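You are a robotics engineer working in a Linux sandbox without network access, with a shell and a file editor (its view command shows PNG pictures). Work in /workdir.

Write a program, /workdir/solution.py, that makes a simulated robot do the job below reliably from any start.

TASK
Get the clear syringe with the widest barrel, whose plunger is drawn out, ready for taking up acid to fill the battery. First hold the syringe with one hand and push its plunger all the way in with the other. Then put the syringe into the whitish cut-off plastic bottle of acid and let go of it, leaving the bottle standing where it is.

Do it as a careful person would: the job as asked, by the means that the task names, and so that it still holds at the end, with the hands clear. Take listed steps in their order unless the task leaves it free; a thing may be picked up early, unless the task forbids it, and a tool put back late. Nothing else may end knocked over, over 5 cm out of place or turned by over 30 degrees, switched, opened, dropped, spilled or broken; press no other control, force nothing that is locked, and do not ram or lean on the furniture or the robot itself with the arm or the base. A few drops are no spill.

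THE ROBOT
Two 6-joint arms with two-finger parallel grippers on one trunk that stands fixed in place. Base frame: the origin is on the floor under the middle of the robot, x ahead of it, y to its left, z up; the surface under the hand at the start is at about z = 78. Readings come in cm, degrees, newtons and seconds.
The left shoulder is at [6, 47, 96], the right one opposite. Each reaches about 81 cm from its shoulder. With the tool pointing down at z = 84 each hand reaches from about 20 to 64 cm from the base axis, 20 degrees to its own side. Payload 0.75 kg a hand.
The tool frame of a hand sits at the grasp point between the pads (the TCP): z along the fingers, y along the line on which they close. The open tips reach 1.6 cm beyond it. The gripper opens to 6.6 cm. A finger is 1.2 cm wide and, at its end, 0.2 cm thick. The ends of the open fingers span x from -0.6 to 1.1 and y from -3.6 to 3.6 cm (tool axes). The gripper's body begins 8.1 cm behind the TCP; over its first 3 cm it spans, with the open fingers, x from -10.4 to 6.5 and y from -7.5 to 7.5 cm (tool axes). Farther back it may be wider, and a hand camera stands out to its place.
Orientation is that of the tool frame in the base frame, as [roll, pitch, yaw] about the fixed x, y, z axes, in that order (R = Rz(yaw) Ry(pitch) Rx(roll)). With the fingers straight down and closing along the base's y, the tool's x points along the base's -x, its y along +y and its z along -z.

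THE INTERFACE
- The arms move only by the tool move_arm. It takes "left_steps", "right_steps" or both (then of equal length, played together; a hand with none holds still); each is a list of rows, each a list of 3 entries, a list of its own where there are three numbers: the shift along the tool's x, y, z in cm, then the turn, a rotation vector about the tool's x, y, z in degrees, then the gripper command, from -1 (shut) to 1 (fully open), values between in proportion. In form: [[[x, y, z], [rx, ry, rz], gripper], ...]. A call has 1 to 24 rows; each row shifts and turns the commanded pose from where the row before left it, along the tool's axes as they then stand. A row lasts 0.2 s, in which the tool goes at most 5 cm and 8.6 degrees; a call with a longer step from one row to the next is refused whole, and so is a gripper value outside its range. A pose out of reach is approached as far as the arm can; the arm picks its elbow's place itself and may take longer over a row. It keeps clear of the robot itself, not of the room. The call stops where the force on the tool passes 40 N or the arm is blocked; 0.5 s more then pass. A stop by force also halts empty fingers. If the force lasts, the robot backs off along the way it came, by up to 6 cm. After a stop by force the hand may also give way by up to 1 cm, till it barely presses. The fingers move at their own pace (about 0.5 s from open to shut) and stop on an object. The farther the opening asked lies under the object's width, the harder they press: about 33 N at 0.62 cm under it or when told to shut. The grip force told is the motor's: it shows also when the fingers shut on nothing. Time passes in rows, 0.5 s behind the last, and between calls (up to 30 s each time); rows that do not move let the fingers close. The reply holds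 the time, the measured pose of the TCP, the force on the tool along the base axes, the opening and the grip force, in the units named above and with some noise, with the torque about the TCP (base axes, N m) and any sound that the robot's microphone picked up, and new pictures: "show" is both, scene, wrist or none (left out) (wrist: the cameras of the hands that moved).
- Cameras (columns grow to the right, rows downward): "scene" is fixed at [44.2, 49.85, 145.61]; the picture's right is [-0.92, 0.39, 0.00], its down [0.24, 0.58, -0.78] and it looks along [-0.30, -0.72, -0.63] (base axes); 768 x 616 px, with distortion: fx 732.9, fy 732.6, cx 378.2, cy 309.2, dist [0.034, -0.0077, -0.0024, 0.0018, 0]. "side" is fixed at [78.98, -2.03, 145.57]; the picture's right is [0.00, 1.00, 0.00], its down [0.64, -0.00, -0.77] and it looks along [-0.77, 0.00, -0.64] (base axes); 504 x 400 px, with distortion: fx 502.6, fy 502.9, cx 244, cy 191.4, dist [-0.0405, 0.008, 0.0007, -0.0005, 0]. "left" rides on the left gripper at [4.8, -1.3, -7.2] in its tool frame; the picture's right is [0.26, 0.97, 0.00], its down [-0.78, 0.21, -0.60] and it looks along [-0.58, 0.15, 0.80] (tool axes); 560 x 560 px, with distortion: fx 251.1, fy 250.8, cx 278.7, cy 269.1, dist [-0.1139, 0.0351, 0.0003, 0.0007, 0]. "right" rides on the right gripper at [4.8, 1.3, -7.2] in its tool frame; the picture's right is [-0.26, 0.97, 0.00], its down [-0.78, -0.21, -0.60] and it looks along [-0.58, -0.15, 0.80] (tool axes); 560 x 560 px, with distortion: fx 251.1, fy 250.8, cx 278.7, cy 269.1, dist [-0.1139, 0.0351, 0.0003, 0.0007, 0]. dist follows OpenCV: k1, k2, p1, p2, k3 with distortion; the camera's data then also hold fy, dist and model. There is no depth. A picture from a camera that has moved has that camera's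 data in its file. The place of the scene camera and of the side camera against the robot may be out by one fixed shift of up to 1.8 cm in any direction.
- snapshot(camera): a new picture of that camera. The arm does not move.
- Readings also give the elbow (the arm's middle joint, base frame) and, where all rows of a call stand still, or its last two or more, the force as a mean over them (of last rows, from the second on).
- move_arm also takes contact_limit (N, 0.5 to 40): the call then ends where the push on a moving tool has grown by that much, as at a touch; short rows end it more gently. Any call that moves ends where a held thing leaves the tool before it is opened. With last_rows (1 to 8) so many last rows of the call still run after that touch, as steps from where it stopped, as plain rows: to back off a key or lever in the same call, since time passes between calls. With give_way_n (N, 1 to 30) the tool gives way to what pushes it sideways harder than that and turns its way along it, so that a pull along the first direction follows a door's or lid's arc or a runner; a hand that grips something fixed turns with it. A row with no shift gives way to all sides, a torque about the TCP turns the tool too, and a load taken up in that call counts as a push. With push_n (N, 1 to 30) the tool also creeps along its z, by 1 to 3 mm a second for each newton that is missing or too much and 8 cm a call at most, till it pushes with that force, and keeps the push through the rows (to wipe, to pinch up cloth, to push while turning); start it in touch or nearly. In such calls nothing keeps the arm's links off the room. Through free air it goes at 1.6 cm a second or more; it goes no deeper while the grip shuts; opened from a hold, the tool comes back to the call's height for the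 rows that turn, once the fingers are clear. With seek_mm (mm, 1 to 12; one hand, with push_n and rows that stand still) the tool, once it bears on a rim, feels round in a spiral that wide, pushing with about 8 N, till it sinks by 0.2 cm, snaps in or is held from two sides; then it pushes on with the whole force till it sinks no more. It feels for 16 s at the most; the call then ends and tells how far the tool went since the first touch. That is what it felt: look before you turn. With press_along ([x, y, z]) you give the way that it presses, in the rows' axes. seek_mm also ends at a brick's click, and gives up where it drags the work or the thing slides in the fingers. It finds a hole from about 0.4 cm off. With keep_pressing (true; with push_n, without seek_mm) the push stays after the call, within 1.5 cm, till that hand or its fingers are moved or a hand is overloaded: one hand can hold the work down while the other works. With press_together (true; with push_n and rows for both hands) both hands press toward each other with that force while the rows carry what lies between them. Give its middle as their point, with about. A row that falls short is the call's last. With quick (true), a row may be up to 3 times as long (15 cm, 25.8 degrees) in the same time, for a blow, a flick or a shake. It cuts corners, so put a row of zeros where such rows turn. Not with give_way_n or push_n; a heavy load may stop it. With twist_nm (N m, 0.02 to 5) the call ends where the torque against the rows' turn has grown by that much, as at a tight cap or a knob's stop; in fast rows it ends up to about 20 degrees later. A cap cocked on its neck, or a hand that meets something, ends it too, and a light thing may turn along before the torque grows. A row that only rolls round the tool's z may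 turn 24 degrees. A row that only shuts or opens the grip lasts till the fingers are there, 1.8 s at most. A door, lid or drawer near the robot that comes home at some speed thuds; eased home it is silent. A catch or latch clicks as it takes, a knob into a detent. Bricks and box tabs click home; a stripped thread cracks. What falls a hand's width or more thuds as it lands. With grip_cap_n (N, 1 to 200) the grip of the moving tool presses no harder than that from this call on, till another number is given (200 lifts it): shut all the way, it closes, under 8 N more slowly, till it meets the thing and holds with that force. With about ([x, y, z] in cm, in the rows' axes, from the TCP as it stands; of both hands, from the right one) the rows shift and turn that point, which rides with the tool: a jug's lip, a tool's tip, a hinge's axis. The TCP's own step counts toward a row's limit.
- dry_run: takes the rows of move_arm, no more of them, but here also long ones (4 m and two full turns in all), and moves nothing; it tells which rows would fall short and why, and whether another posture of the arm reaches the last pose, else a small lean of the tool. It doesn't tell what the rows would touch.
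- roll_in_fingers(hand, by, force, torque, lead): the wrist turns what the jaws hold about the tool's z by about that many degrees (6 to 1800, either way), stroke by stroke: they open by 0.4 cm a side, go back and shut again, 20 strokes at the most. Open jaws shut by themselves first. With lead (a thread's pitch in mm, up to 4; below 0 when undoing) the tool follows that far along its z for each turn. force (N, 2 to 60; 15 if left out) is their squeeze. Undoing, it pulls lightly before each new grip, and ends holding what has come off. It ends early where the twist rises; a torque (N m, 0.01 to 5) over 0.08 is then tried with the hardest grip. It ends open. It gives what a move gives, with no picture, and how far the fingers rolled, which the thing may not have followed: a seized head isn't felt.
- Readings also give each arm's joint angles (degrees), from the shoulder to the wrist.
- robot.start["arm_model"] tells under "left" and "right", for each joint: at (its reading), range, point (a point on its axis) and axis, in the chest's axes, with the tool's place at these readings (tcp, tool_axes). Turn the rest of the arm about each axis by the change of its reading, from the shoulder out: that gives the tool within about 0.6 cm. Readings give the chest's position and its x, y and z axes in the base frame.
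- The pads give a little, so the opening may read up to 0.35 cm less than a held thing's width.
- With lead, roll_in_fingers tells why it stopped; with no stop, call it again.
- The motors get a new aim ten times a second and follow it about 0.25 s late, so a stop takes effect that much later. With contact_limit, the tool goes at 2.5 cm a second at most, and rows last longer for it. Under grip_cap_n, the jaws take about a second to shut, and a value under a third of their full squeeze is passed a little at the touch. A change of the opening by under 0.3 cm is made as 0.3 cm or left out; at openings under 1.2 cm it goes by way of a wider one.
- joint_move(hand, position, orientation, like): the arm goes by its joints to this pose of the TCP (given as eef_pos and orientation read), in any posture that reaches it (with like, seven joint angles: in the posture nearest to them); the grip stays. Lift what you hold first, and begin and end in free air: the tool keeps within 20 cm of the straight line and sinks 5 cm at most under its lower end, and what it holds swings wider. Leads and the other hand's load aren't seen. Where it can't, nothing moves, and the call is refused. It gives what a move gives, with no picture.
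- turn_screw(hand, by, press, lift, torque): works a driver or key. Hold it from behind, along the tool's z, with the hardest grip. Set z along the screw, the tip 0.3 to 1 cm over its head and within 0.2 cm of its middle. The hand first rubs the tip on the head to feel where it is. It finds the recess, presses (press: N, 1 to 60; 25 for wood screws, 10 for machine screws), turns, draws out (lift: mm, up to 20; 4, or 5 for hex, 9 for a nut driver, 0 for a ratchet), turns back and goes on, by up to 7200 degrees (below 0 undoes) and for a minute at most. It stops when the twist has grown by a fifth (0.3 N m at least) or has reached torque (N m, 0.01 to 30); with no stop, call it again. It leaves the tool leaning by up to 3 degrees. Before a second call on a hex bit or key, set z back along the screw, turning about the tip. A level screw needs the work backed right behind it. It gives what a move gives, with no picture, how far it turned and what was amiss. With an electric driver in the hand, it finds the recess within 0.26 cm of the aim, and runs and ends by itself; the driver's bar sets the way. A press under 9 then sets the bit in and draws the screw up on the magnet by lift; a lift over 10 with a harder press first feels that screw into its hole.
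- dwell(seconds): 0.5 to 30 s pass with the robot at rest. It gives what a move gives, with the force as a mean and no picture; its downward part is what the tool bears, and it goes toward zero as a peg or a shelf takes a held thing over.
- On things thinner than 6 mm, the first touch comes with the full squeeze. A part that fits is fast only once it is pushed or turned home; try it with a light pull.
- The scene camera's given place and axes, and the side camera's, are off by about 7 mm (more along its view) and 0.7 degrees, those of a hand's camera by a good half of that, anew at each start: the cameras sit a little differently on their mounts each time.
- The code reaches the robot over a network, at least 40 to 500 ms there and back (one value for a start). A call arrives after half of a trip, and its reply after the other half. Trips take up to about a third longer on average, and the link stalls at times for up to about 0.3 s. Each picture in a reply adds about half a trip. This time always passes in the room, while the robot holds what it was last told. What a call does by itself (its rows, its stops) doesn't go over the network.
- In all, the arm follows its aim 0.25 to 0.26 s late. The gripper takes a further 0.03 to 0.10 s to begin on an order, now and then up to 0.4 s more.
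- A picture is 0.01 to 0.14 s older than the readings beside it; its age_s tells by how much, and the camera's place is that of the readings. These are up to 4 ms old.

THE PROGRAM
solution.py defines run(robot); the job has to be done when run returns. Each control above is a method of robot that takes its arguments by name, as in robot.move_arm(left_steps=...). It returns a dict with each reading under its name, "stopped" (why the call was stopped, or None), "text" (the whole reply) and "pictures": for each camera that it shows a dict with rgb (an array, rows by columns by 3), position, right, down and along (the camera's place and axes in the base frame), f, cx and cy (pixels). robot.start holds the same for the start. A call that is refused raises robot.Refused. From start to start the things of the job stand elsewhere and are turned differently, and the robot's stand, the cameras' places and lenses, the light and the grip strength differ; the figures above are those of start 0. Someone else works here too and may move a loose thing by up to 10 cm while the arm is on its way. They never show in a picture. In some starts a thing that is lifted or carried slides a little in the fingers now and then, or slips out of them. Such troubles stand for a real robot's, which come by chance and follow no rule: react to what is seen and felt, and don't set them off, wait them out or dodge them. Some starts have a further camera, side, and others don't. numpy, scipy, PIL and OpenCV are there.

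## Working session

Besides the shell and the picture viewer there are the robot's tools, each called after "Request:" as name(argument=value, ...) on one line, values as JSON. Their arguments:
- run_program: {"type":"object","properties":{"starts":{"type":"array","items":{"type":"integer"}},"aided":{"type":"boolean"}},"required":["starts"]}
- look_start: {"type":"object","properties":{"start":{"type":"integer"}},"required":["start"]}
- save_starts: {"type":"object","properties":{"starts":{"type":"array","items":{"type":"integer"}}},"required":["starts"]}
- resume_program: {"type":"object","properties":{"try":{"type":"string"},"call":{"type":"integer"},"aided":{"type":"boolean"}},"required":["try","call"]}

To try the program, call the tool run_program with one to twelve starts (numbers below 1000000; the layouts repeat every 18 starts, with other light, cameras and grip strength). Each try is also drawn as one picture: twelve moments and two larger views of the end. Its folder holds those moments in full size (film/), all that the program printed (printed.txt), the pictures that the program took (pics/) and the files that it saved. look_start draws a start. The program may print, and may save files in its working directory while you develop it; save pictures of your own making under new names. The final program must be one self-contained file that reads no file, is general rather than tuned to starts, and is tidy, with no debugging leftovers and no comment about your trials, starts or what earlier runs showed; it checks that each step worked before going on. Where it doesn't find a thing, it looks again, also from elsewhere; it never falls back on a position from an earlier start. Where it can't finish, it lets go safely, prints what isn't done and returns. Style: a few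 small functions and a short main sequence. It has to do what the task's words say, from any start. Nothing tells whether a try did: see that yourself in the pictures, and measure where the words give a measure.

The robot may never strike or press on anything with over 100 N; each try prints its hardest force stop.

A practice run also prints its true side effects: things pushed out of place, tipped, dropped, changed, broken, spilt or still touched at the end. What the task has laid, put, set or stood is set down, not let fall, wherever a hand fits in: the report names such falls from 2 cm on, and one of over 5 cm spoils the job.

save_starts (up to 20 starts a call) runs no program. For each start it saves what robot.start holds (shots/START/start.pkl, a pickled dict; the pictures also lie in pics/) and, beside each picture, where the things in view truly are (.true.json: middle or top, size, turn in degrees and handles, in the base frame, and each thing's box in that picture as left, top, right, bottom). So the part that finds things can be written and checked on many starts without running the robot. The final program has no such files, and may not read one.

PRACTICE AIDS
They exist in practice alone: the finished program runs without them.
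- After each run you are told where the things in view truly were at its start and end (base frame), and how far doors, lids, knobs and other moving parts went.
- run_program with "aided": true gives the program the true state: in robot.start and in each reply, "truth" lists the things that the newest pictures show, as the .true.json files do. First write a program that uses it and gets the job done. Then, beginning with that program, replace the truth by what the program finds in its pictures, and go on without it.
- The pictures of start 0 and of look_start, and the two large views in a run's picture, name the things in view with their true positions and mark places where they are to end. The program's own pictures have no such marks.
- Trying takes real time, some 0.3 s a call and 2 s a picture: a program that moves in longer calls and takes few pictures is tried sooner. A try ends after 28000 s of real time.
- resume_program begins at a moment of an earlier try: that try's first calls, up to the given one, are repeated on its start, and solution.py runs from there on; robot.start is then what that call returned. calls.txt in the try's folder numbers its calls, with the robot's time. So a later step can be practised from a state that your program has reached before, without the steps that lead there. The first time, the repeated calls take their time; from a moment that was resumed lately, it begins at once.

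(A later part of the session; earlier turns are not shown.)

```bash
cd /workdir && ls && grep -n BOT runs/023_start22/trace.txt | head -30; cat runs/023_start22/printed.txt | head -40; wc -l src/*.py
```

```text
dev
pics
runs
shots
solution.py
src
start0
1:start  SYR [43.2, 4.9, 78.7] ax [0.38, -0.92, 0.02] now 3.5 BOT [29.8, -12.1, 84.3] 44.0
5:3    pic left  SYR [43.2, 4.9, 78.7] ax [0.38, -0.92, 0.02] now 3.5 BOT [29.8, -12.1, 84.3] 44.0
7:5    pic left  SYR [43.2, 4.9, 78.7] ax [0.38, -0.92, 0.02] now 3.5 BOT [29.8, -12.1, 84.3] 44.0
9:7    pic left  SYR [43.2, 4.9, 78.7] ax [0.38, -0.92, 0.02] now 3.5 BOT [29.8, -12.1, 84.3] 44.0
15:11    pic right  SYR [43.2, 4.9, 78.7] ax [0.38, -0.92, 0.02] now 3.5 BOT [29.8, -12.1, 84.3] 44.0
17:13    pic right  SYR [43.2, 4.9, 78.7] ax [0.38, -0.92, 0.02] now 3.5 BOT [29.8, -12.1, 84.3] 44.0
19:15    pic right  SYR [43.2, 4.9, 78.7] ax [0.38, -0.92, 0.02] now 3.5 BOT [29.8, -12.1, 84.3] 44.0
23:17    pic scene  SYR [43.2, 4.9, 78.7] ax [0.38, -0.92, 0.02] now 3.5 BOT [29.8, -12.1, 84.3] 44.0
24:18    pic side  SYR [43.2, 4.9, 78.7] ax [0.38, -0.92, 0.02] now 3.5 BOT [29.8, -12.1, 84.3] 44.0
27:19    pic scene  SYR [43.2, 4.9, 78.7] ax [0.38, -0.92, 0.02] now 3.5 BOT [29.8, -12.1, 84.3] 44.0
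28:20    pic side  SYR [43.2, 4.9, 78.7] ax [0.38, -0.92, 0.02] now 3.5 BOT [29.8, -12.1, 84.3] 44.0
34:24    pic scene  SYR [43.2, 4.9, 78.7] ax [0.38, -0.92, 0.02] now 3.5 BOT [29.8, -12.1, 84.3] 44.0
35:25    pic side  SYR [43.2, 4.9, 78.7] ax [0.38, -0.92, 0.02] now 3.5 BOT [29.8, -12.1, 84.3] 44.0
38:27    pic right  SYR [43.2, 4.9, 78.7] ax [0.38, -0.92, 0.02] now 3.5 BOT [29.8, -12.1, 84.3] 44.0
44:31    pic right  SYR [43.2, 4.9, 78.7] ax [0.38, -0.92, 0.02] now 3.5 BOT [29.8, -12.1, 84.3] 44.0
58:44    pic right  SYR [42.1, 3.7, 80.7] ax [0.38, -0.93, 0.04] now 3.5 BOT [29.8, -12.1, 84.3] 44.0
60:45    pic scene  SYR [42.1, 3.7, 80.7] ax [0.38, -0.93, 0.04] now 3.5 BOT [29.8, -12.1, 84.3] 44.0
61:46    pic side  SYR [42.1, 3.7, 80.7] ax [0.38, -0.93, 0.04] now 3.5 BOT [29.8, -12.1, 84.3] 44.0
72:55    pic left  SYR [37.0, 20.3, 95.3] ax [0.05, -0.05, 1.0] now 3.5 BOT [29.8, -12.1, 84.3] 44.0
76:58    pic left  SYR [37.0, 20.3, 95.3] ax [0.05, -0.05, 1.0] now 3.5 BOT [29.8, -12.1, 84.3] 44.0
96:76    pic right  SYR [36.6, 20.1, 92.1] ax [0.07, -0.01, 1.0] now -0.0 BOT [29.8, -12.1, 84.3] 44.0
101:80    pic left  SYR [36.6, 20.1, 92.1] ax [0.07, -0.01, 1.0] now -0.0 BOT [29.8, -12.1, 84.3] 44.0
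105:83    pic left  SYR [36.6, 20.1, 92.1] ax [0.07, -0.01, 1.0] now -0.0 BOT [29.8, -12.1, 84.3] 44.0
121:97    pic left  SYR [26.9, -6.1, 102.9] ax [-0.05, 0.27, 0.96] now -0.0 BOT [29.5, -14.1, 84.3] 44.0
124:99    pic left  SYR [26.9, -6.1, 102.9] ax [-0.05, 0.27, 0.96] now -0.0 BOT [29.5, -14.1, 84.3] 44.0
128:102    pic left  SYR [27.8, -9.0, 98.8] ax [-0.08, 0.31, 0.95] now -0.0 BOT [29.5, -14.1, 84.3] 44.0
135:108    pic left  SYR [28.8, -11.4, 92.0] ax [-0.1, 0.28, 0.95] now -0.0 BOT [29.5, -14.1, 84.3] 44.0
146:118    pic left  SYR [29.3, -14.7, 85.4] ax [0.39, 0.71, 0.59] now -0.0 BOT [29.5, -14.1, 84.3] 44.0
hook 22 swap
Done: the plunger is in and the syringe is in the bottle.
  330 src/a_vision.py
  174 src/b_arm.py
  354 src/c_steps.py
  858 total
```

```bash
cd /workdir && cat src/c_steps.py
```

```text
# ---------------------------------------------------------------- planning

def crowding(points, bench):
    """By how many cm these points come too near the bottle."""
    return np.minimum(8.5 - apart(points, bench.bottle.p), RIM + 3 - points[:, 2]).max(initial=0)


def behind(syringe, place, side):
    """The pose of a hand in line with the syringe that would close on the flange's long edges."""
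    return syringe @ Pose(place * UP, frame(-UP, side * AHEAD))


def plan_grasp(arm, syringe, bench):
    def plan(along, across):
        axes = turn(along * np.cross(way, UP) + across * way) @ frame(-UP, way)
        pose = Pose(spot, axes)
        awkward = arm.strain(pose) + arm.strain(pose.advanced(-8)) + crowding(pose.at(HAND), bench) ** 3
        return Plan(awkward + max(along / 10, -along / 2) + abs(across) / 8, pose)
    way, spot = level(syringe.z), np.array([*syringe.at(BARREL_GRIP * UP)[:2], TABLE])
    return cheapest(plan(*leans) for leans in product(range(-25, 31, 5), range(-20, 21, 5)))


def plan_presenting(holder, pusher, bench):
    """The holder's pose with the plunger up, and which way round the pusher comes (see behind)."""
    def plan(depth, y, height, lean, azimuth, side):
        flange = np.array([bench.front + depth, y, TABLE + height])
        axes = frame(-leaning(pusher.outward(flange), lean), turn(-holder.side * azimuth * UP) @ AHEAD)
        syringe = Pose(flange, axes @ frame(holder.held.z, UP).T @ holder.held.R)
        hold, high, low = syringe @ holder.held.inverse(), behind(syringe, 9, side), behind(syringe, -2, side)
        points = np.vstack([hold.at(HAND), low.at(HAND), syringe.at(NEEDLE * UP)])
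        sight = low.R @ [-0.35, 0, 1]
        backdrop = flange - height * sight / sight[2]
        awkward = holder.strain(hold) + pusher.strain(high) + pusher.strain(low)
        close = crowding(points, bench) + max(TABLE + 4.5 - points[:, 2].min(), 0)
        glare = max(off_mat(backdrop, bench.front, 6.5), 13 - apart(backdrop, bench.bottle.p))
        liking = lean / 10 + height / 10 + abs(azimuth - 90) / 60 + abs(depth - 12) / 10
        return Plan(awkward + 2 * close + glare / 4 + liking, hold), side
    options = product((4, 8, 12), range(-20, 21, 5), (18, 21, 25), (0, 10, 20, 30), (75, 90, 105), (-1, 1))
    plan, side = min((plan(*option) for option in options), key=lambda choice: choice[0].cost)
    return plan.pose, side


def plan_dip(arm, bottle):
    """The syringe's pose in the bottle, leaning no more than the arm needs."""
    def plan(lean):
        syringe = Pose(bottle.p - (2.9 - lean / 50) * UP, frame(-leaning(way, lean), way)).advanced(2.6)
        return Plan(lean / 8 + sum(arm.strain(behind(syringe, place, -1)) for place in (-1, 13)), syringe)
    way = arm.outward(bottle.p)
    return cheapest(map(plan, range(0, 33, 2)))


def plan_laying(arm, bench):
    """The hand's pose with the syringe's needle on the middle of the mat, lying as flat as can be."""
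    def plan(depth, y, yaw, tilt):
        axes = turn(yaw * UP) @ turn(-tilt * LEFT) @ frame(-UP, AHEAD)
        ends = ends_in_hand @ axes.T
        tips = np.array([bench.front + depth, y, TABLE + AXIS_HEIGHT]) - [*ends.mean(axis=0)[:2], ends[:, 2].min()]
        pose = Pose(tips, axes)
        points = np.vstack([pose.at(HAND), tips + ends])
        close = crowding(points, bench) + max(TABLE + 0.7 - points[:, 2].min(), 0)
        liking = max(17 - apart(tips + ends, bench.bottle.p).min(), 0) / 2 + abs(y) / 5 + abs(depth - 14) / 10
        return Plan(arm.strain(pose) + 3 * close + np.ptp(ends[:, 2]) + liking, pose)
    ends_in_hand = arm.held.at([NEEDLE * UP, THUMB_REST * UP])
    options = product((6, 10, 14, 18), range(-18, 19, 6), range(0, 360, 45), range(-50, 51, 10))
    return cheapest(plan(*option) for option in options)


# ---------------------------------------------------------------- the steps

def calibrate(arm):
    """Find how the hand's camera truly sits, from its dark fingers against the light room."""
    arm.grip(OPEN)
    wrist, pictures = arm.aim.advanced(-arm.hand), []
    for tilt in (15, 30, 45):
        arm.go(Pose(wrist.p, turn(-tilt * LEFT) @ wrist.R).advanced(arm.hand))
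        pictures.append(snapshot(arm.robot, arm.name))
    lightest = dict(pictures[-1], rgb=np.max([picture["rgb"] for picture in pictures], axis=0))
    error, score = fit_fingers(View(lightest), arm.pose, arm.width)
    clear(Seen(score, arm.pose), f"{arm.name} hand")
    arm.camera_error = error


def fixed_views(robot):
    return [View(snapshot(robot, camera)) for camera in ("scene", "side") if camera in robot.start["pictures"]]


def looks(arms, front):
    """Sets of views of the bench: by the fixed cameras, again with both arms aside, then by each free hand."""
    yield fixed_views(arms[0].robot)
    for arm in arms:
        arm.park()
    yield fixed_views(arms[0].robot)
    for arm in arms:
        views = []
        for depth, y in [] if arm.held else [(3, 28), (17, 28), (17, 8), (3, 8)]:
            arm.grip(OPEN)
            arm.travel(Pose(np.array([min(front + depth, 52), arm.side * y, CRUISE]), arm.home.R))
            views.append(arm.view())
        arm.park()
        yield views


def find(thing, arms, front):
    search, enough = {"syringe": (search_syringe, CLEAR), "bottle": (search_bottle, FAIR)}[thing]
    for views in looks(arms, front):
        seen = best(search(view, front) for view in views)
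        if seen.score >= enough:
            return seen.pose
    raise Trouble(f"the {thing} is nowhere to be seen")


def survey(arms):
    for arm in arms:
        if arm.camera_error is None:
            calibrate(arm)
        if not arm.held:
            arm.park()
    front = mat_front(map(View, arms[0].robot.start["pictures"].values()))
    return Bench(front, find("bottle", arms, front))


def glance(robot, bench):
    """The bench as it is now, in case someone has moved the bottle."""
    seen = best(search_bottle(view, bench.front) for view in fixed_views(robot))
    moved = seen.score > CLEAR and apart(seen.pose.p, bench.bottle.p) > 3
    return Bench(bench.front, seen.pose) if moved else bench


def check_held(arm):
    """See how the syringe sits in the hand."""
    seen = fit_syringe(arm.view(), arm.syringe, arm.drawn, [0.2, 0.15, 0.6], [3, 4, 6])
    if seen.score > FAINT:
        arm.held = arm.pose.inverse() @ seen.pose


def touch_down(arm, goal):
    """Creep to a pose on the bench until the hand lags because the bench bears it, then take the load off."""
    goal = goal.advanced(min(goal.p[2] - TABLE, 0))
    arm.ease(goal.advanced(-1.3))
    free = max(arm.pose.p[2] - arm.aim.p[2], 0.4)
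    highest = goal.p[2] + 0.85 + abs(goal.R[2, 1]) * arm.opening / 2
    for _ in range(11):
        height = arm.pose.p[2]
        arm.nudge(goal, 0.3)
        lag = arm.pose.p[2] - arm.aim.p[2]
        if height - 0.1 < arm.pose.p[2] < highest and (arm.blocked or lag > free + 0.25):
            return arm.go(arm.aim.moved(lag * UP))
        if arm.blocked or lag > free + 1.2:
            break
    raise Trouble(f"the {arm.name} hand did not come down on the bench")


def hover(arm, syringe, bench):
    """Bring the hand close over the lying syringe. Gives the syringe as that hand sees it."""
    arm.grip(OPEN)
    arm.travel(plan_grasp(arm, syringe, bench).pose.advanced(-11))
    bench, view = glance(arm.robot, bench), arm.view()
    nearby = fit_lying(view, syringe.at(HUB * UP), level(syringe.z), 1.3)
    seen = clear(best([nearby, search_syringe(view, bench.front)]), "syringe", FAIR)
    if apart(seen.pose.p, syringe.p) > 6 or seen.pose.z @ syringe.z < 0.9:
        raise Trouble("the syringe has been moved")
    grasp = plan_grasp(arm, seen.pose, bench).pose
    if crowding(grasp.at(HAND), bench) > 3.3:
        raise Trouble("the syringe lies too close to the bottle")
    arm.grip(3.0 - 2 * abs(grasp.R[2, 1]))
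    arm.go(grasp.advanced(-4), 1.0)
    return clear(fit_syringe(arm.view(), seen.pose, seen.drawn, [0.6, 0.5, 0.6], [2, 3, 3], 0.3), "syringe", FAIR)


def pick_up(arm, syringe, bench):
    seen = hover(arm, syringe, bench)
    spot = seen.pose.at(BARREL_GRIP * UP)
    grasp = Pose(spot, frame(arm.aim.z, seen.pose.z))
    touch_down(arm, grasp.advanced(AXIS_HEIGHT + 0.2))
    arm.grip(0)
    if not 0.8 < arm.width < 1.8:
        arm.grip(4.0)
        raise Trouble("the fingers missed the barrel")
    arm.held, arm.drawn = grasp.advanced(AXIS_HEIGHT).inverse() @ seen.pose, seen.drawn
    arm.withdraw(4.5)
    check_held(arm)
    if not 1.8 < arm.held.p @ arm.held.z < 5:
        raise Trouble("the fingers are not on the middle of the barrel")


def lay_down(arm, bench):
    arm.travel(plan_laying(arm, bench).pose.moved(9 * UP))
    check_held(arm)
    goal = plan_laying(arm, bench).pose
    arm.go(goal.moved(4 * UP))
    with suppress(Trouble):
        arm.go(goal.moved(-0.7 * UP), 0.4)
    arm.grip(3.0)
    arm.withdraw(5)
    arm.park()


def choose_hands(arms, bench):
    """Holder, pusher and the syringe's pose. A syringe that lies badly for the holder is first laid elsewhere."""
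    def effort(roles):
        return min(costs[roles[0]], TOO_HARD) + plan_dip(roles[1], bench.bottle).cost
    syringe = find("syringe", arms, bench.front)
    costs = {arm: plan_grasp(arm, syringe, bench).cost for arm in arms}
    holder, pusher = min(arms, arms[::-1], key=effort)
    if costs[holder] > TOO_HARD:
        fetcher = min(arms, key=costs.get)
        pick_up(fetcher, syringe, bench)
        lay_down(fetcher, bench)
        syringe = find("syringe", arms, bench.front)
    return holder, pusher, syringe


def line_up(holder, pusher, side, distance):
    """Bring the open pusher behind the syringe. Gives the syringe's pose in the holder as the pusher sees it."""
    held = holder.held
    for back, shift in ((3.0, 1.3), (0, 0.5)):
        goal = behind(holder.pose @ held, THUMB_REST + holder.drawn + distance + back, side)
        pusher.go(goal, 1.0)
        seen = fit_syringe(pusher.view(), holder.pose @ held, holder.drawn, [shift, shift, 0.7], [3, 3, 8])
        held = holder.pose.inverse() @ clear(seen, "syringe").pose
    return held


def present(holder, pusher, bench):
    pose, side = plan_presenting(holder, pusher, glance(holder.robot, bench))
    holder.travel(pose)
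    pusher.grip(4.0)
    pusher.travel(behind(holder.syringe, 14, side))
    return side


def push_plunger(holder, pusher, side):
    """Press on the thumb rest until it goes no farther, and see that the plunger is home."""
    held = line_up(holder, pusher, side, 2.5)
    pusher.grip(0)
    pusher.ease(behind(holder.pose @ held, THUMB_REST + holder.drawn + 0.3, side))
    places = []
    for _ in range(22):
        pusher.nudge(behind(holder.pose @ held, 0, side), 0.7, slack=0.25)
        places.append((holder.pose @ held).inverse().at(pusher.pose.p)[2])
        stalled = sum(place < places[-1] + 0.25 for place in places) - 1
        if places[-1] < THUMB_REST - 1.5 or stalled >= (2 if places[-1] < THUMB_REST + 0.8 else 7):
            break
    pusher.withdraw(4)
    holder.drawn = min(holder.drawn, plunger_gap(holder.view(), holder.syringe))
    if holder.drawn > 0.32:
        raise Trouble("the plunger is not all the way in")
    holder.drawn = pusher.drawn = 0.0


def take_over(holder, pusher, side):
    pusher.grip(4.0)
    held = line_up(holder, pusher, side, 1.5)
    grasp = behind(holder.pose @ held, REAR_GRIP, side)
    pusher.ease(grasp)
    pusher.grip(0)
    if not 1.1 < pusher.width < 2.1:
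        pusher.grip(4.0)
        raise Trouble("the fingers missed the flange")
    pusher.held = Pose(grasp.p, pusher.pose.R).inverse() @ holder.pose @ held
    holder.grip(4.0)
    holder.withdraw(7)
    holder.go(holder.aim.moved(6 * UP - 9 * level(holder.aim.z)))
    holder.park()


def look_at_bottle(arm, bottle):
    """Bring the hand over the bottle. Gives its view, and the bottle as seen in it."""
    arm.travel(behind(plan_dip(arm, bottle).pose, 17, -1))
    view = arm.view()
    seen = best(fit_bottle(view, bottle.moved(2.5 * way), [1.2, 1.2, 0.4], [3, 3, 8]) for way in circle(5))
    return view, clear(seen, "bottle", FAINT)


def in_bottle(arm, bottle):
    """Whether the syringe is seen afloat in the bottle, leaning whichever way."""
    view, seen = look_at_bottle(arm, bottle)
    guesses = (Pose(seen.pose.at(-5 * UP), frame(way + UP, flange)).advanced(4.4)
               for way in circle(10) for flange in (UP, np.cross(UP, way)))
    return best(fit_syringe(view, guess, 0, [0.6, 0.6, 0.4], [8, 8, 40]) for guess in guesses).score > CLEAR


def put_into_bottle(arm, bottle):
    def dip():
        syringe = plan_dip(arm, bottle).pose
        return Pose(syringe.p, frame(syringe.z, -arm.held.R[0, 0] * syringe.R[:, 0])) @ arm.held.inverse()
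    score, bottle, _ = look_at_bottle(arm, bottle)[1]
    check_held(arm)
    arm.go(dip().advanced(-13), 1.0)
    for distance in (7, 0):
        bottle = clear(fit_bottle(arm.view(), bottle, [0.5, 0.5, 0.3], [3, 3, 5]), "bottle", 0.55 * score).pose
        arm.ease(dip().advanced(-distance))
    arm.grip(arm.width + 0.9)
    arm.go(arm.pose.moved(5 * UP), 1.0)
    if not in_bottle(arm, bottle):
        raise Trouble("the syringe is not to be seen in the bottle")


def back_off(arms):
    """Draw the hands out of whatever they were at, the empty ones first."""
    for arm in sorted(arms, key=lambda arm: bool(arm.held)):
        with suppress(Trouble):
            arm.anchor()
            if not arm.held:
                arm.grip(max(arm.opening, 2.4))
            if arm.pose.z[2] < -0.7 and arm.pose.p[2] < CRUISE + 2:
                arm.withdraw(10)


def free_hands(arms, bench):
    for arm in sorted(arms, key=lambda arm: bool(arm.held)):
        if arm.held:
            lay_down(arm, bench)
        arm.park()


def prepare(arms, bench):
    """Get the plunger pushed in. Gives the hand that then holds the syringe by its rear end."""
    free_hands(arms, bench)
    holder, pusher, syringe = choose_hands(arms, bench)
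    pick_up(holder, syringe, bench)
    side = present(holder, pusher, bench)
    push_plunger(holder, pusher, side)
    take_over(holder, pusher, side)
    return pusher


def still_prepared(carrier, bottle):
    """Whether, after a mishap, the syringe is in a hand that reaches the bottle, or in the bottle."""
    return plan_dip(carrier, bottle).cost < TOO_HARD if carrier.held else in_bottle(carrier, bottle)


def run(robot):
    readings = dict(robot.start)
    arms = [Arm(robot, name, readings) for name in ("left", "right")]
    bench = carrier = None
    for _ in range(ATTEMPTS):
        try:
            bench = survey(arms)
            if not (carrier and still_prepared(carrier, bench.bottle)):
                carrier = prepare(arms, bench)
            if carrier.held:
                put_into_bottle(carrier, bench.bottle)
            print("Done: the plunger is in and the syringe is in the bottle.")
            break
        except Trouble as trouble:
            print(f"Trouble: {trouble}.")
            back_off(arms)
    else:
        print("Not done: the syringe is not in the bottle" + ("." if carrier else ", and its plunger may be out."))
    with suppress(Trouble):
        free_hands(arms, bench)
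```

```bash
cd /workdir && sed -n 100,126p runs/023_start22/trace.txt | cut -c1-260; cat runs/023_start22/calls.txt | sed -n 82,99p | cut -c1-200; ls runs/023_start22 runs/023_start22/film
```

```text
79 t101.0 prepare>take_over>line_up>view L [ 36.57  20.11 101.61] lag [ 0.12 -0.13 -0.68] z [-0.03 -0.03 -1.  ] Fz 5.9 w 3.99 q [40 10 83  2 88  6]  left joints allow a turn about the tool's z of: [180.0, -170.0]
80    pic left  SYR [36.6, 20.1, 92.1] ax [0.07, -0.01, 1.0] now -0.0 BOT [29.8, -12.1, 84.3] 44.0
      = clear (0.80 <[37.31 20.22 96.54] z[-0.03  0.03  1.  ] x[-0.67  0.74 -0.04]> 0.00) [fit 17] 0.0s  score 0.80 
81 t102.5 prepare>take_over>line_up L [37.35 20.28 98.99] lag [ 0.13 -0.02 -0.24] z [ 0.02 -0.02 -1.  ] Fz 5.5 w 3.99 q [40 10 88  0 81 -7]  left joints allow a turn about the tool's z of: [160.0, -180.0]
82 t103.3 prepare>take_over>line_up>view L [37.37 20.27 98.98] lag [ 0.15 -0.03 -0.25] z [ 0.02 -0.02 -1.  ] Fz 4.7 w 3.99 q [40 10 88  0 81 -7]  left joints allow a turn about the tool's z of: [160.0, -180.0]
83    pic left  SYR [36.6, 20.1, 92.1] ax [0.07, -0.01, 1.0] now -0.0 BOT [29.8, -12.1, 84.3] 44.0
      = clear (0.76 <[37.27 20.03 96.73] z[-0.03  0.02  1.  ] x[-0.69  0.73 -0.03]> 0.00) [fit 18] 0.0s  score 0.76 
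      = line_up <[ 3.14  0.78 -0.19] z[ 1.   -0.04 -0.04] x[-0.01 -0.85  0.52]> [fit 18] 0.4s  score 0.76 
84 t104.7 prepare>take_over>ease>nudge L [37.26 20.09 97.7 ] lag [ 0.13 -0.03 -0.06] z [ 0.03 -0.04 -1.  ] Fz 5.9 w 3.99 q [40 10 90  1 78 -7]  left joints allow a turn about the tool's z of: [160.0, -180.0] GAP [-0.01 -0.04  1.67]
85 t105.9 prepare>take_over>ease>nudge L [37.24 19.93 97.22] lag [ 0.1  -0.14  0.46] z [ 0.03 -0.05 -1.  ] Fz 7.6 w 3.99 q [40 10 91  1 76 -6]  left joints allow a turn about the tool's z of: [160.0, -180.0] GAP [0.07 0.08 1.19]
86 t107.1 prepare>take_over>ease>nudge L [37.16 20.   96.34] lag [-0.02 -0.13  0.58] z [ 0.03 -0.05 -1.  ] Fz 6.4 w 3.99 q [40 10 93  1 74 -6]  left joints allow a turn about the tool's z of: [160.0, -180.0] GAP [-0.07  0.1   0.31]
87 t107.8 prepare>take_over>ease>nudge L [37.31 19.95 96.16] lag [ 0.04 -0.19  0.71] z [ 0.03 -0.05 -1.  ] Fz 7.2 w 3.99 q [40 10 93  1 74 -6]  left joints allow a turn about the tool's z of: [160.0, -180.0] GAP [0.07 0.02 0.13]
88 t109.2 prepare>take_over>grip L [37.33 19.95 96.06] lag [ 0.06 -0.19  0.61] z [ 0.04 -0.05 -1.  ] Fz 8.9 w 1.47 q [40 10 93  1 74 -6] (r moved [ 0.09 -0.03  0.  ])  left joints allow a turn about the tool's z of: [160.0, -180.0]
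89 t110.5 prepare>take_over>grip (l moved [ 0.01  0.09 -0.03]) R [36.58 20.24 93.68] lag [-0.06 -0.14 -2.33] z [ 0.26  0.96 -0.05] Fz -4.2 w 3.99 q [ 62  51  70 154  32  22]  right joints allow a turn about the tool's z of: [150.0, -190.0]
90 t112.7 prepare>take_over>withdraw R [34.61 13.72 91.79] lag [-0.16  0.23 -2.21] z [ 0.26  0.96 -0.08] Fz -9.6 w 3.99 q [ 60  42  92 157  42  17]  right joints allow a turn about the tool's z of: [150.0, -190.0]
91 t114.3 prepare>take_over R [32.44  5.39 98.63] lag [-0.01  0.59 -1.37] z [ 0.26  0.96 -0.07] Fz -7.8 w 3.99 q [ 56  22 113 153  45  19]  right joints allow a turn about the tool's z of: [150.0, -190.0]
92 t115.4 prepare>take_over>park>travel R [ 32.37   5.04 104.32] lag [-0.07  0.24 -1.98] z [ 0.25  0.96 -0.08] Fz -9.7 w 3.99 q [ 56  15 112 147  36  27]  right joints allow a turn about the tool's z of: [140.0, -200.0]
93 t120.3 prepare>take_over>park>travel R [ 28.1  -41.85 109.41] lag [ 0.09  0.16 -0.6 ] z [-0.01  0.01 -1.  ] Fz -8.7 w 3.99 q [ 12 -23 104   1 100  12]  right joints allow a turn about the tool's z of: [160.0, -180.0]
94 t121.9 put_into_bottle>look_at_bottle>travel L [ 37.37  20.17 105.04] lag [ 0.09  0.03 -1.26] z [ 0.01 -0.02 -1.  ] Fz -9.7 w 1.47 q [40 10 76  0 93 -6] (r moved [ 0.02 -0.11  0.02])  left joints allow a turn about the tool's z of: [160.0, -180.0]
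95 t124.9 put_into_bottle>look_at_bottle>travel L [ 26.93  -5.21 106.75] lag [-0.03  0.27  0.18] z [ 0.14 -0.34 -0.93] Fz -13.5 w 1.47 q [68 28 48  0 82  0]  left joints allow a turn about the tool's z of: [170.0, -170.0]
96 t125.6 put_into_bottle>look_at_bottle>view L [ 26.96  -5.25 106.78] lag [0.   0.23 0.21] z [ 0.14 -0.34 -0.93] Fz -13.3 w 1.47 q [68 28 48  0 82  0]  left joints allow a turn about the tool's z of: [170.0, -170.0]
97    pic left  SYR [26.9, -6.1, 102.9] ax [-0.05, 0.27, 0.96] now -0.0 BOT [29.5, -14.1, 84.3] 44.0
      = clear (0.68 <[ 30.13 -13.62  90.63] z[ 0.01 -0.01  1.  ] x[ 0.64  0.77 -0.  ]> 0.00) [fit 19] 0.0s  score 0.68 
98 t127.3 put_into_bottle>check_held>view L [ 26.96  -5.25 106.78] lag [0.   0.23 0.21] z [ 0.14 -0.34 -0.93] Fz -13.8 w 1.47 q [68 28 48  0 82  0]  left joints allow a turn about the tool's z of: [170.0, -170.0]
99    pic left  SYR [26.9, -6.1, 102.9] ax [-0.05, 0.27, 0.96] now -0.0 BOT [29.5, -14.1, 84.3] 44.0
      = check_held None [fit 20] 0.2s <[-0.    0.03 -0.76] z[-0.01  0.02 -1.  ] x[ 1.   -0.01 -0.01]> score 0.73 
100 t129.3 put_into_bottle L [ 27.64  -8.   102.58] lag [0.06 0.   0.88] z [ 0.18 -0.38 -0.91] Fz 8.3 w 1.47 q [69 31 52 -2 72  0]  left joints allow a turn about the tool's z of: [170.0, -170.0]
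82 103.3 s move_arm
83 103.4 s snapshot
84 104.7 s move_arm
85 105.9 s move_arm
86 107.1 s move_arm
87 107.8 s move_arm
88 109.2 s move_arm
89 110.5 s move_arm
90 112.7 s move_arm
91 114.3 s move_arm
92 115.4 s move_arm
93 120.3 s move_arm
94 121.9 s move_arm
95 124.9 s move_arm
96 125.6 s move_arm
97 125.7 s snapshot
98 127.3 s move_arm
99 127.4 s snapshot
runs/023_start22:
calls.txt
film
film.png
fits.pkl
pics
printed.txt
solution.py
trace.txt

runs/023_start22/film:
00_0s.png
01_17s.png
02_25s.png
03_33s.png
04_52s.png
05_62s.png
06_79s.png
07_90s.png
08_109s.png
09_122s.png
10_144s.png
11_158s.png
```

```bash
cd /workdir && cat src/b_arm.py; cat dev/hook.py; cat dev/modes.py; cat dev/build.sh
```

```text
# ---------------------------------------------------------------- moving

def snapshot(robot, camera):
    return robot.snapshot(camera=camera)["pictures"][camera]


class Arm:
    """One arm and what it holds. Its poses are those of the point between the fingertips."""

    def __init__(self, robot, name, readings):
        self.robot, self.name, self.readings = robot, name, readings
        model = readings["arm_model"][name]
        joints = np.array([*model["point"][1::2], model["tcp"]])
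        self.shoulder = joints[0] + readings["chest position"]
        self.side = np.sign(self.shoulder[1])
        self.upper, self.fore, self.hand = np.linalg.norm(np.diff(joints, axis=0), axis=1)
        self.home = Pose(self.shoulder + [22, -5 * self.side, 14], frame(-UP, -AHEAD))
        self.aim, self.opening = self.pose, OPEN
        self.camera_error = None
        self.held, self.drawn = None, 0.0

    @property
    def pose(self):
        axes = Rotation.from_euler("xyz", self.readings[self.name + "_orientation"], degrees=True).as_matrix()
        return Pose(self.readings[self.name + "_eef_pos"] + axes @ TIP, axes)

    @property
    def width(self):
        return self.readings[self.name + "_grip_width"]

    @property
    def syringe(self):
        return self.pose @ self.held

    @property
    def blocked(self):
        pose, force = self.pose, self.readings[self.name + "_contact_force"]
        return (self.aim.p - pose.p) @ pose.z > 2.5 or -pose.z @ force > 23

    def outward(self, point):
        return level(point - self.shoulder)

    def view(self):
        self.play([STILL])
        return View(snapshot(self.robot, self.name), -self.pose.R @ self.camera_error)

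    def posture(self, pose):
        """The wrist's distance from the shoulder, the upper arm's lean and the three wrist angles."""
        wrist = pose.at(-TIP - self.hand * UP) - self.shoulder
        reach = np.linalg.norm(wrist)
        links = np.array([self.upper, self.fore])
        bends = np.arccos(np.clip((links ** 2 + reach ** 2 - links[::-1] ** 2) / (2 * links * reach), -1, 1))
        upper, fore = np.arccos(wrist[2] / reach) + bends * [-1, 1]
        forearm = Rotation.from_euler("ZY", [np.arctan2(wrist[1], wrist[0]), fore]).as_matrix()
        m = forearm.T @ pose.R
        return reach, *np.degrees([upper, np.arctan2(m[1, 2], m[0, 2]), np.arccos(np.clip(m[2, 2], -1, 1)),
                                   np.arctan2(m[2, 1], -m[2, 0])])

    def strain(self, pose):
        """Zero for a pose that the arm takes with ease, else about how many cm it lies beyond that."""
        reach, upper, swivel, pitch, roll = self.posture(pose)
        angles = np.array([upper - 64, abs(swivel) - 160, pitch - 118, 25 - pitch, abs(roll) - 168])
        return max(reach - 57.5, 22 - reach, 0) + np.maximum(angles, 0).sum() / 4

    def reachable(self, pose):
        """The pose, leaning outward about the fingertips as little as the arm's length and its wrist need."""
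        for lean in np.arange(0, 50, 0.5):
            leaned = Pose(pose.p, turn(lean * np.cross(self.outward(pose.p), UP)) @ pose.R)
            reach, _, _, pitch, _ = self.posture(leaned)
            if reach < 58.3 and pitch < 123:
                return leaned
        raise Trouble(f"the {self.name} arm does not reach its goal")

    def path(self, goal, count):
        """Poses on a straight line to the goal, kept within reach and within the wrist's roll."""
        first, last = (np.array(self.posture(pose))[[2, 4]] for pose in (self.aim, self.reachable(goal)))
        if abs(last[1] - first[1]) > 338:
            last[1] += 360 * np.sign(first[1])
        poses = [self.aim]
        for t in np.arange(1, count + 1) / count:
            z = (1 - t) * self.aim.z + t * goal.z
            pose = self.reachable(Pose((1 - t) * self.aim.p + t * goal.p, frame(z, poses[-1].R[:, 0])))
            _, _, swivel, _, roll = self.posture(pose)
            wanted = np.clip((1 - t) * first.sum() + t * last.sum() - swivel, -172, 172)
            poses.append(Pose(pose.p, pose.R @ turn((wanted - roll) * UP)))
        return poses

    def rows(self, goal, step):
        count = int(np.linalg.norm(goal.p - self.aim.p) / step) + 1
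        while count < 200:
            poses = self.path(goal, count)
            tools = [Pose(pose.at(-TIP), pose.R) for pose in poses]
            steps = [before.inverse() @ after for before, after in zip(tools, tools[1:])]
            rows = np.array([[p, Rotation.from_matrix(R).as_rotvec(degrees=True)] for p, R in steps])
            excess = (np.linalg.norm(rows, axis=2) / [4.8, 8]).max()
            if excess <= 1:
                return poses[-1], rows.tolist()
            count = int(count * excess) + 1
        raise Trouble(f"the {self.name} arm has no smooth way to its goal")

    def play(self, rows):
        rows = [[*row, 2 * self.opening / OPEN - 1] for row in rows]
        for first in range(0, len(rows), 24):
            try:
                self.readings.update(self.robot.move_arm(**{self.name + "_steps": rows[first:first + 24]}))
                stopped = self.readings["stopped"] or SHORT in self.readings["text"] and SHORT
            except self.robot.Refused as refusal:
                stopped = refusal
            if self.held and self.width < 0.3:
                self.held, stopped = None, "the syringe has left its fingers"
            if stopped:
                self.aim = self.pose
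                raise Trouble(f"the {self.name} arm was stopped: {stopped}")

    def go(self, goal, step=2.5):
        self.aim, rows = self.rows(goal, step)
        self.play(rows)
        if np.linalg.norm(self.aim.p - self.pose.p) > 5:
            self.aim = self.pose
            raise Trouble(f"the {self.name} arm did not follow")

    def anchor(self):
        """Command the present pose outright, since the rows of a broken-off move leave the aim in doubt."""
        with suppress(self.robot.Refused):
            position, orientation, like = (self.readings[self.name + reading]
                                           for reading in ("_eef_pos", "_orientation", "_joint angles"))
            reply = self.robot.joint_move(hand=self.name, position=position, orientation=orientation, like=like)
            self.aim = self.pose
            self.readings.update(reply)

    def grip(self, opening):
        self.opening, self.held = opening, None
        self.play([STILL] * 3)

    def nudge(self, goal, advance, slack=0.01):
        """Advance the aim along the goal's axis and centre on it, by the wrist: the big joints stick."""
        gap = goal.p - self.pose.p
        gap -= (gap @ goal.z) * goal.z
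        gap *= 0.8 * (1 - slack / max(np.linalg.norm(gap), slack))
        swing = np.degrees(np.cross(goal.z, gap) / (self.hand + TIP[2]))
        swing /= max(np.linalg.norm(swing), 1)
        roll = Rotation.from_matrix(goal.R @ self.pose.R.T).as_rotvec(degrees=True) @ self.aim.z
        self.go(Pose(self.aim.p + gap + advance * goal.z, turn(swing + roll * self.aim.z) @ self.aim.R), 0.5)

    def ease(self, goal):
        """Creep along the goal's axis up to it, but only while on that axis."""
        for _ in range(30):
            *aside, ahead = (goal.p - self.pose.p) @ goal.R
            centred = np.hypot(*aside) < 0.5 + abs(ahead) / 5
            if centred and ahead < 0.15:
                return
            if self.blocked:
                break
            self.nudge(goal, centred * min(ahead, max(1.0, ahead / 2)))
        raise Trouble(f"the {self.name} hand met something on its way")

    def withdraw(self, distance):
        self.go(self.pose.advanced(-distance), 1.0)

    def travel(self, goal):
        """Go over the bottle's height, and come down along the goal's axis."""
        def raised(pose):
            return pose.moved(max(CRUISE - pose.p[2], 0) * UP)
        if self.aim.p[2] < CRUISE - 1:
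            self.go(raised(self.aim))
        if goal.p[2] < CRUISE - 1:
            self.go(raised(goal))
        self.go(goal)

    def park(self):
        if np.linalg.norm(self.pose.p - self.home.p) > 3:
            self.travel(self.home)

_run0=run
def run(robot):
    G=globals(); s=min(_K,key=lambda k:np.linalg.norm(np.subtract(_K[k],robot.start['pictures']['scene']['position'])))
    mode=_MODES.get(s,''); print('hook',s,mode); n=[0]
    def once(): n[0]+=1; return n[0]==1
    if mode=='swap':
        G['choose_hands']=lambda arms,b:(arms[1],arms[0],find('syringe',arms,b.front))
    if mode=='fetch':
        pg=plan_grasp
        def pg2(arm,sy,b):
            p=pg(arm,sy,b); return Plan(p.cost+20*(arm.name=='left'),p.pose)
        G['plan_grasp']=pg2
    if mode=='rear':
        pb=put_into_bottle; G['still_prepared']=lambda *a:False
        def pb2(*a):
            if once(): raise Trouble('test')
            pb(*a)
        G['put_into_bottle']=pb2
    if mode=='blind': G['fixed_views']=lambda r:[]
    if mode=='drop':
        pp=push_plunger
        def pp2(h,*a):
            if once(): held=h.held; h.grip(3.5); h.grip(0); h.held=held
            pp(h,*a)
        G['push_plunger']=pp2
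    if mode=='dropcruise':
        pr=present
        def pr2(h,*a):
            if once(): h.go(h.aim.moved((CRUISE-h.aim.p[2])*UP)); held=h.held; h.grip(3.5); h.grip(0); h.held=held
            return pr(h,*a)
        G['present']=pr2
    if mode in('bottle','syringe'):
        f=find
        def f2(thing,*a):
            p=f(thing,*a)
            return p.moved(np.array([-4,-8,0])*(1 if mode=='bottle' else -1)) if thing==mode and once() else p
        G['find']=f2
    if mode=='giveup':
        G['ATTEMPTS']=1
        def to(*a): raise Trouble('test')
        G['take_over']=to
    _run0(robot)
_run1=run
def run(robot):
    G=globals(); s=min(_K,key=lambda k:np.linalg.norm(np.subtract(_K[k],robot.start['pictures']['scene']['position'])))
    mode=_MODES.get(s,'')
    if isinstance(mode,tuple):
        dist,bearing,yaw=mode; pr=present; pl=plan_laying; n=[0]
        def pl2(arm,b):
            spot=b.bottle.p+dist*(turn(bearing*UP)@AHEAD); spot[2]=TABLE+AXIS_HEIGHT
            way=turn(yaw*UP)@AHEAD; R=turn(22*np.cross(UP,turn(bearing*UP)@AHEAD))@frame(way,-UP)@frame(arm.held.z,UP).T
            return Plan(0,Pose(spot-R@arm.held.at(BARREL_GRIP*UP),R))
        def pr2(h,p,b):
            n[0]+=1
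            if n[0]==1:
                G['plan_laying']=pl2
                try: lay_down(h,b)
                finally: G['plan_laying']=pl
                raise Trouble('test')
            return pr(h,p,b)
        G['present']=pr2
    _run1(robot)
_MODES={19:'bottle',23:'syringe',30:'drop',22:'swap',20:'fetch',25:'blind',24:'giveup'}
cd /workdir; cat src/a_vision.py src/b_arm.py src/c_steps.py > dev/sol.py
if [ "$1" = final ]; then cp dev/sol.py solution.py; else cat dev/sol.py $@ dev/wrap.py > solution.py; fi
python3 -c "import solution"; rm -rf __pycache__
```

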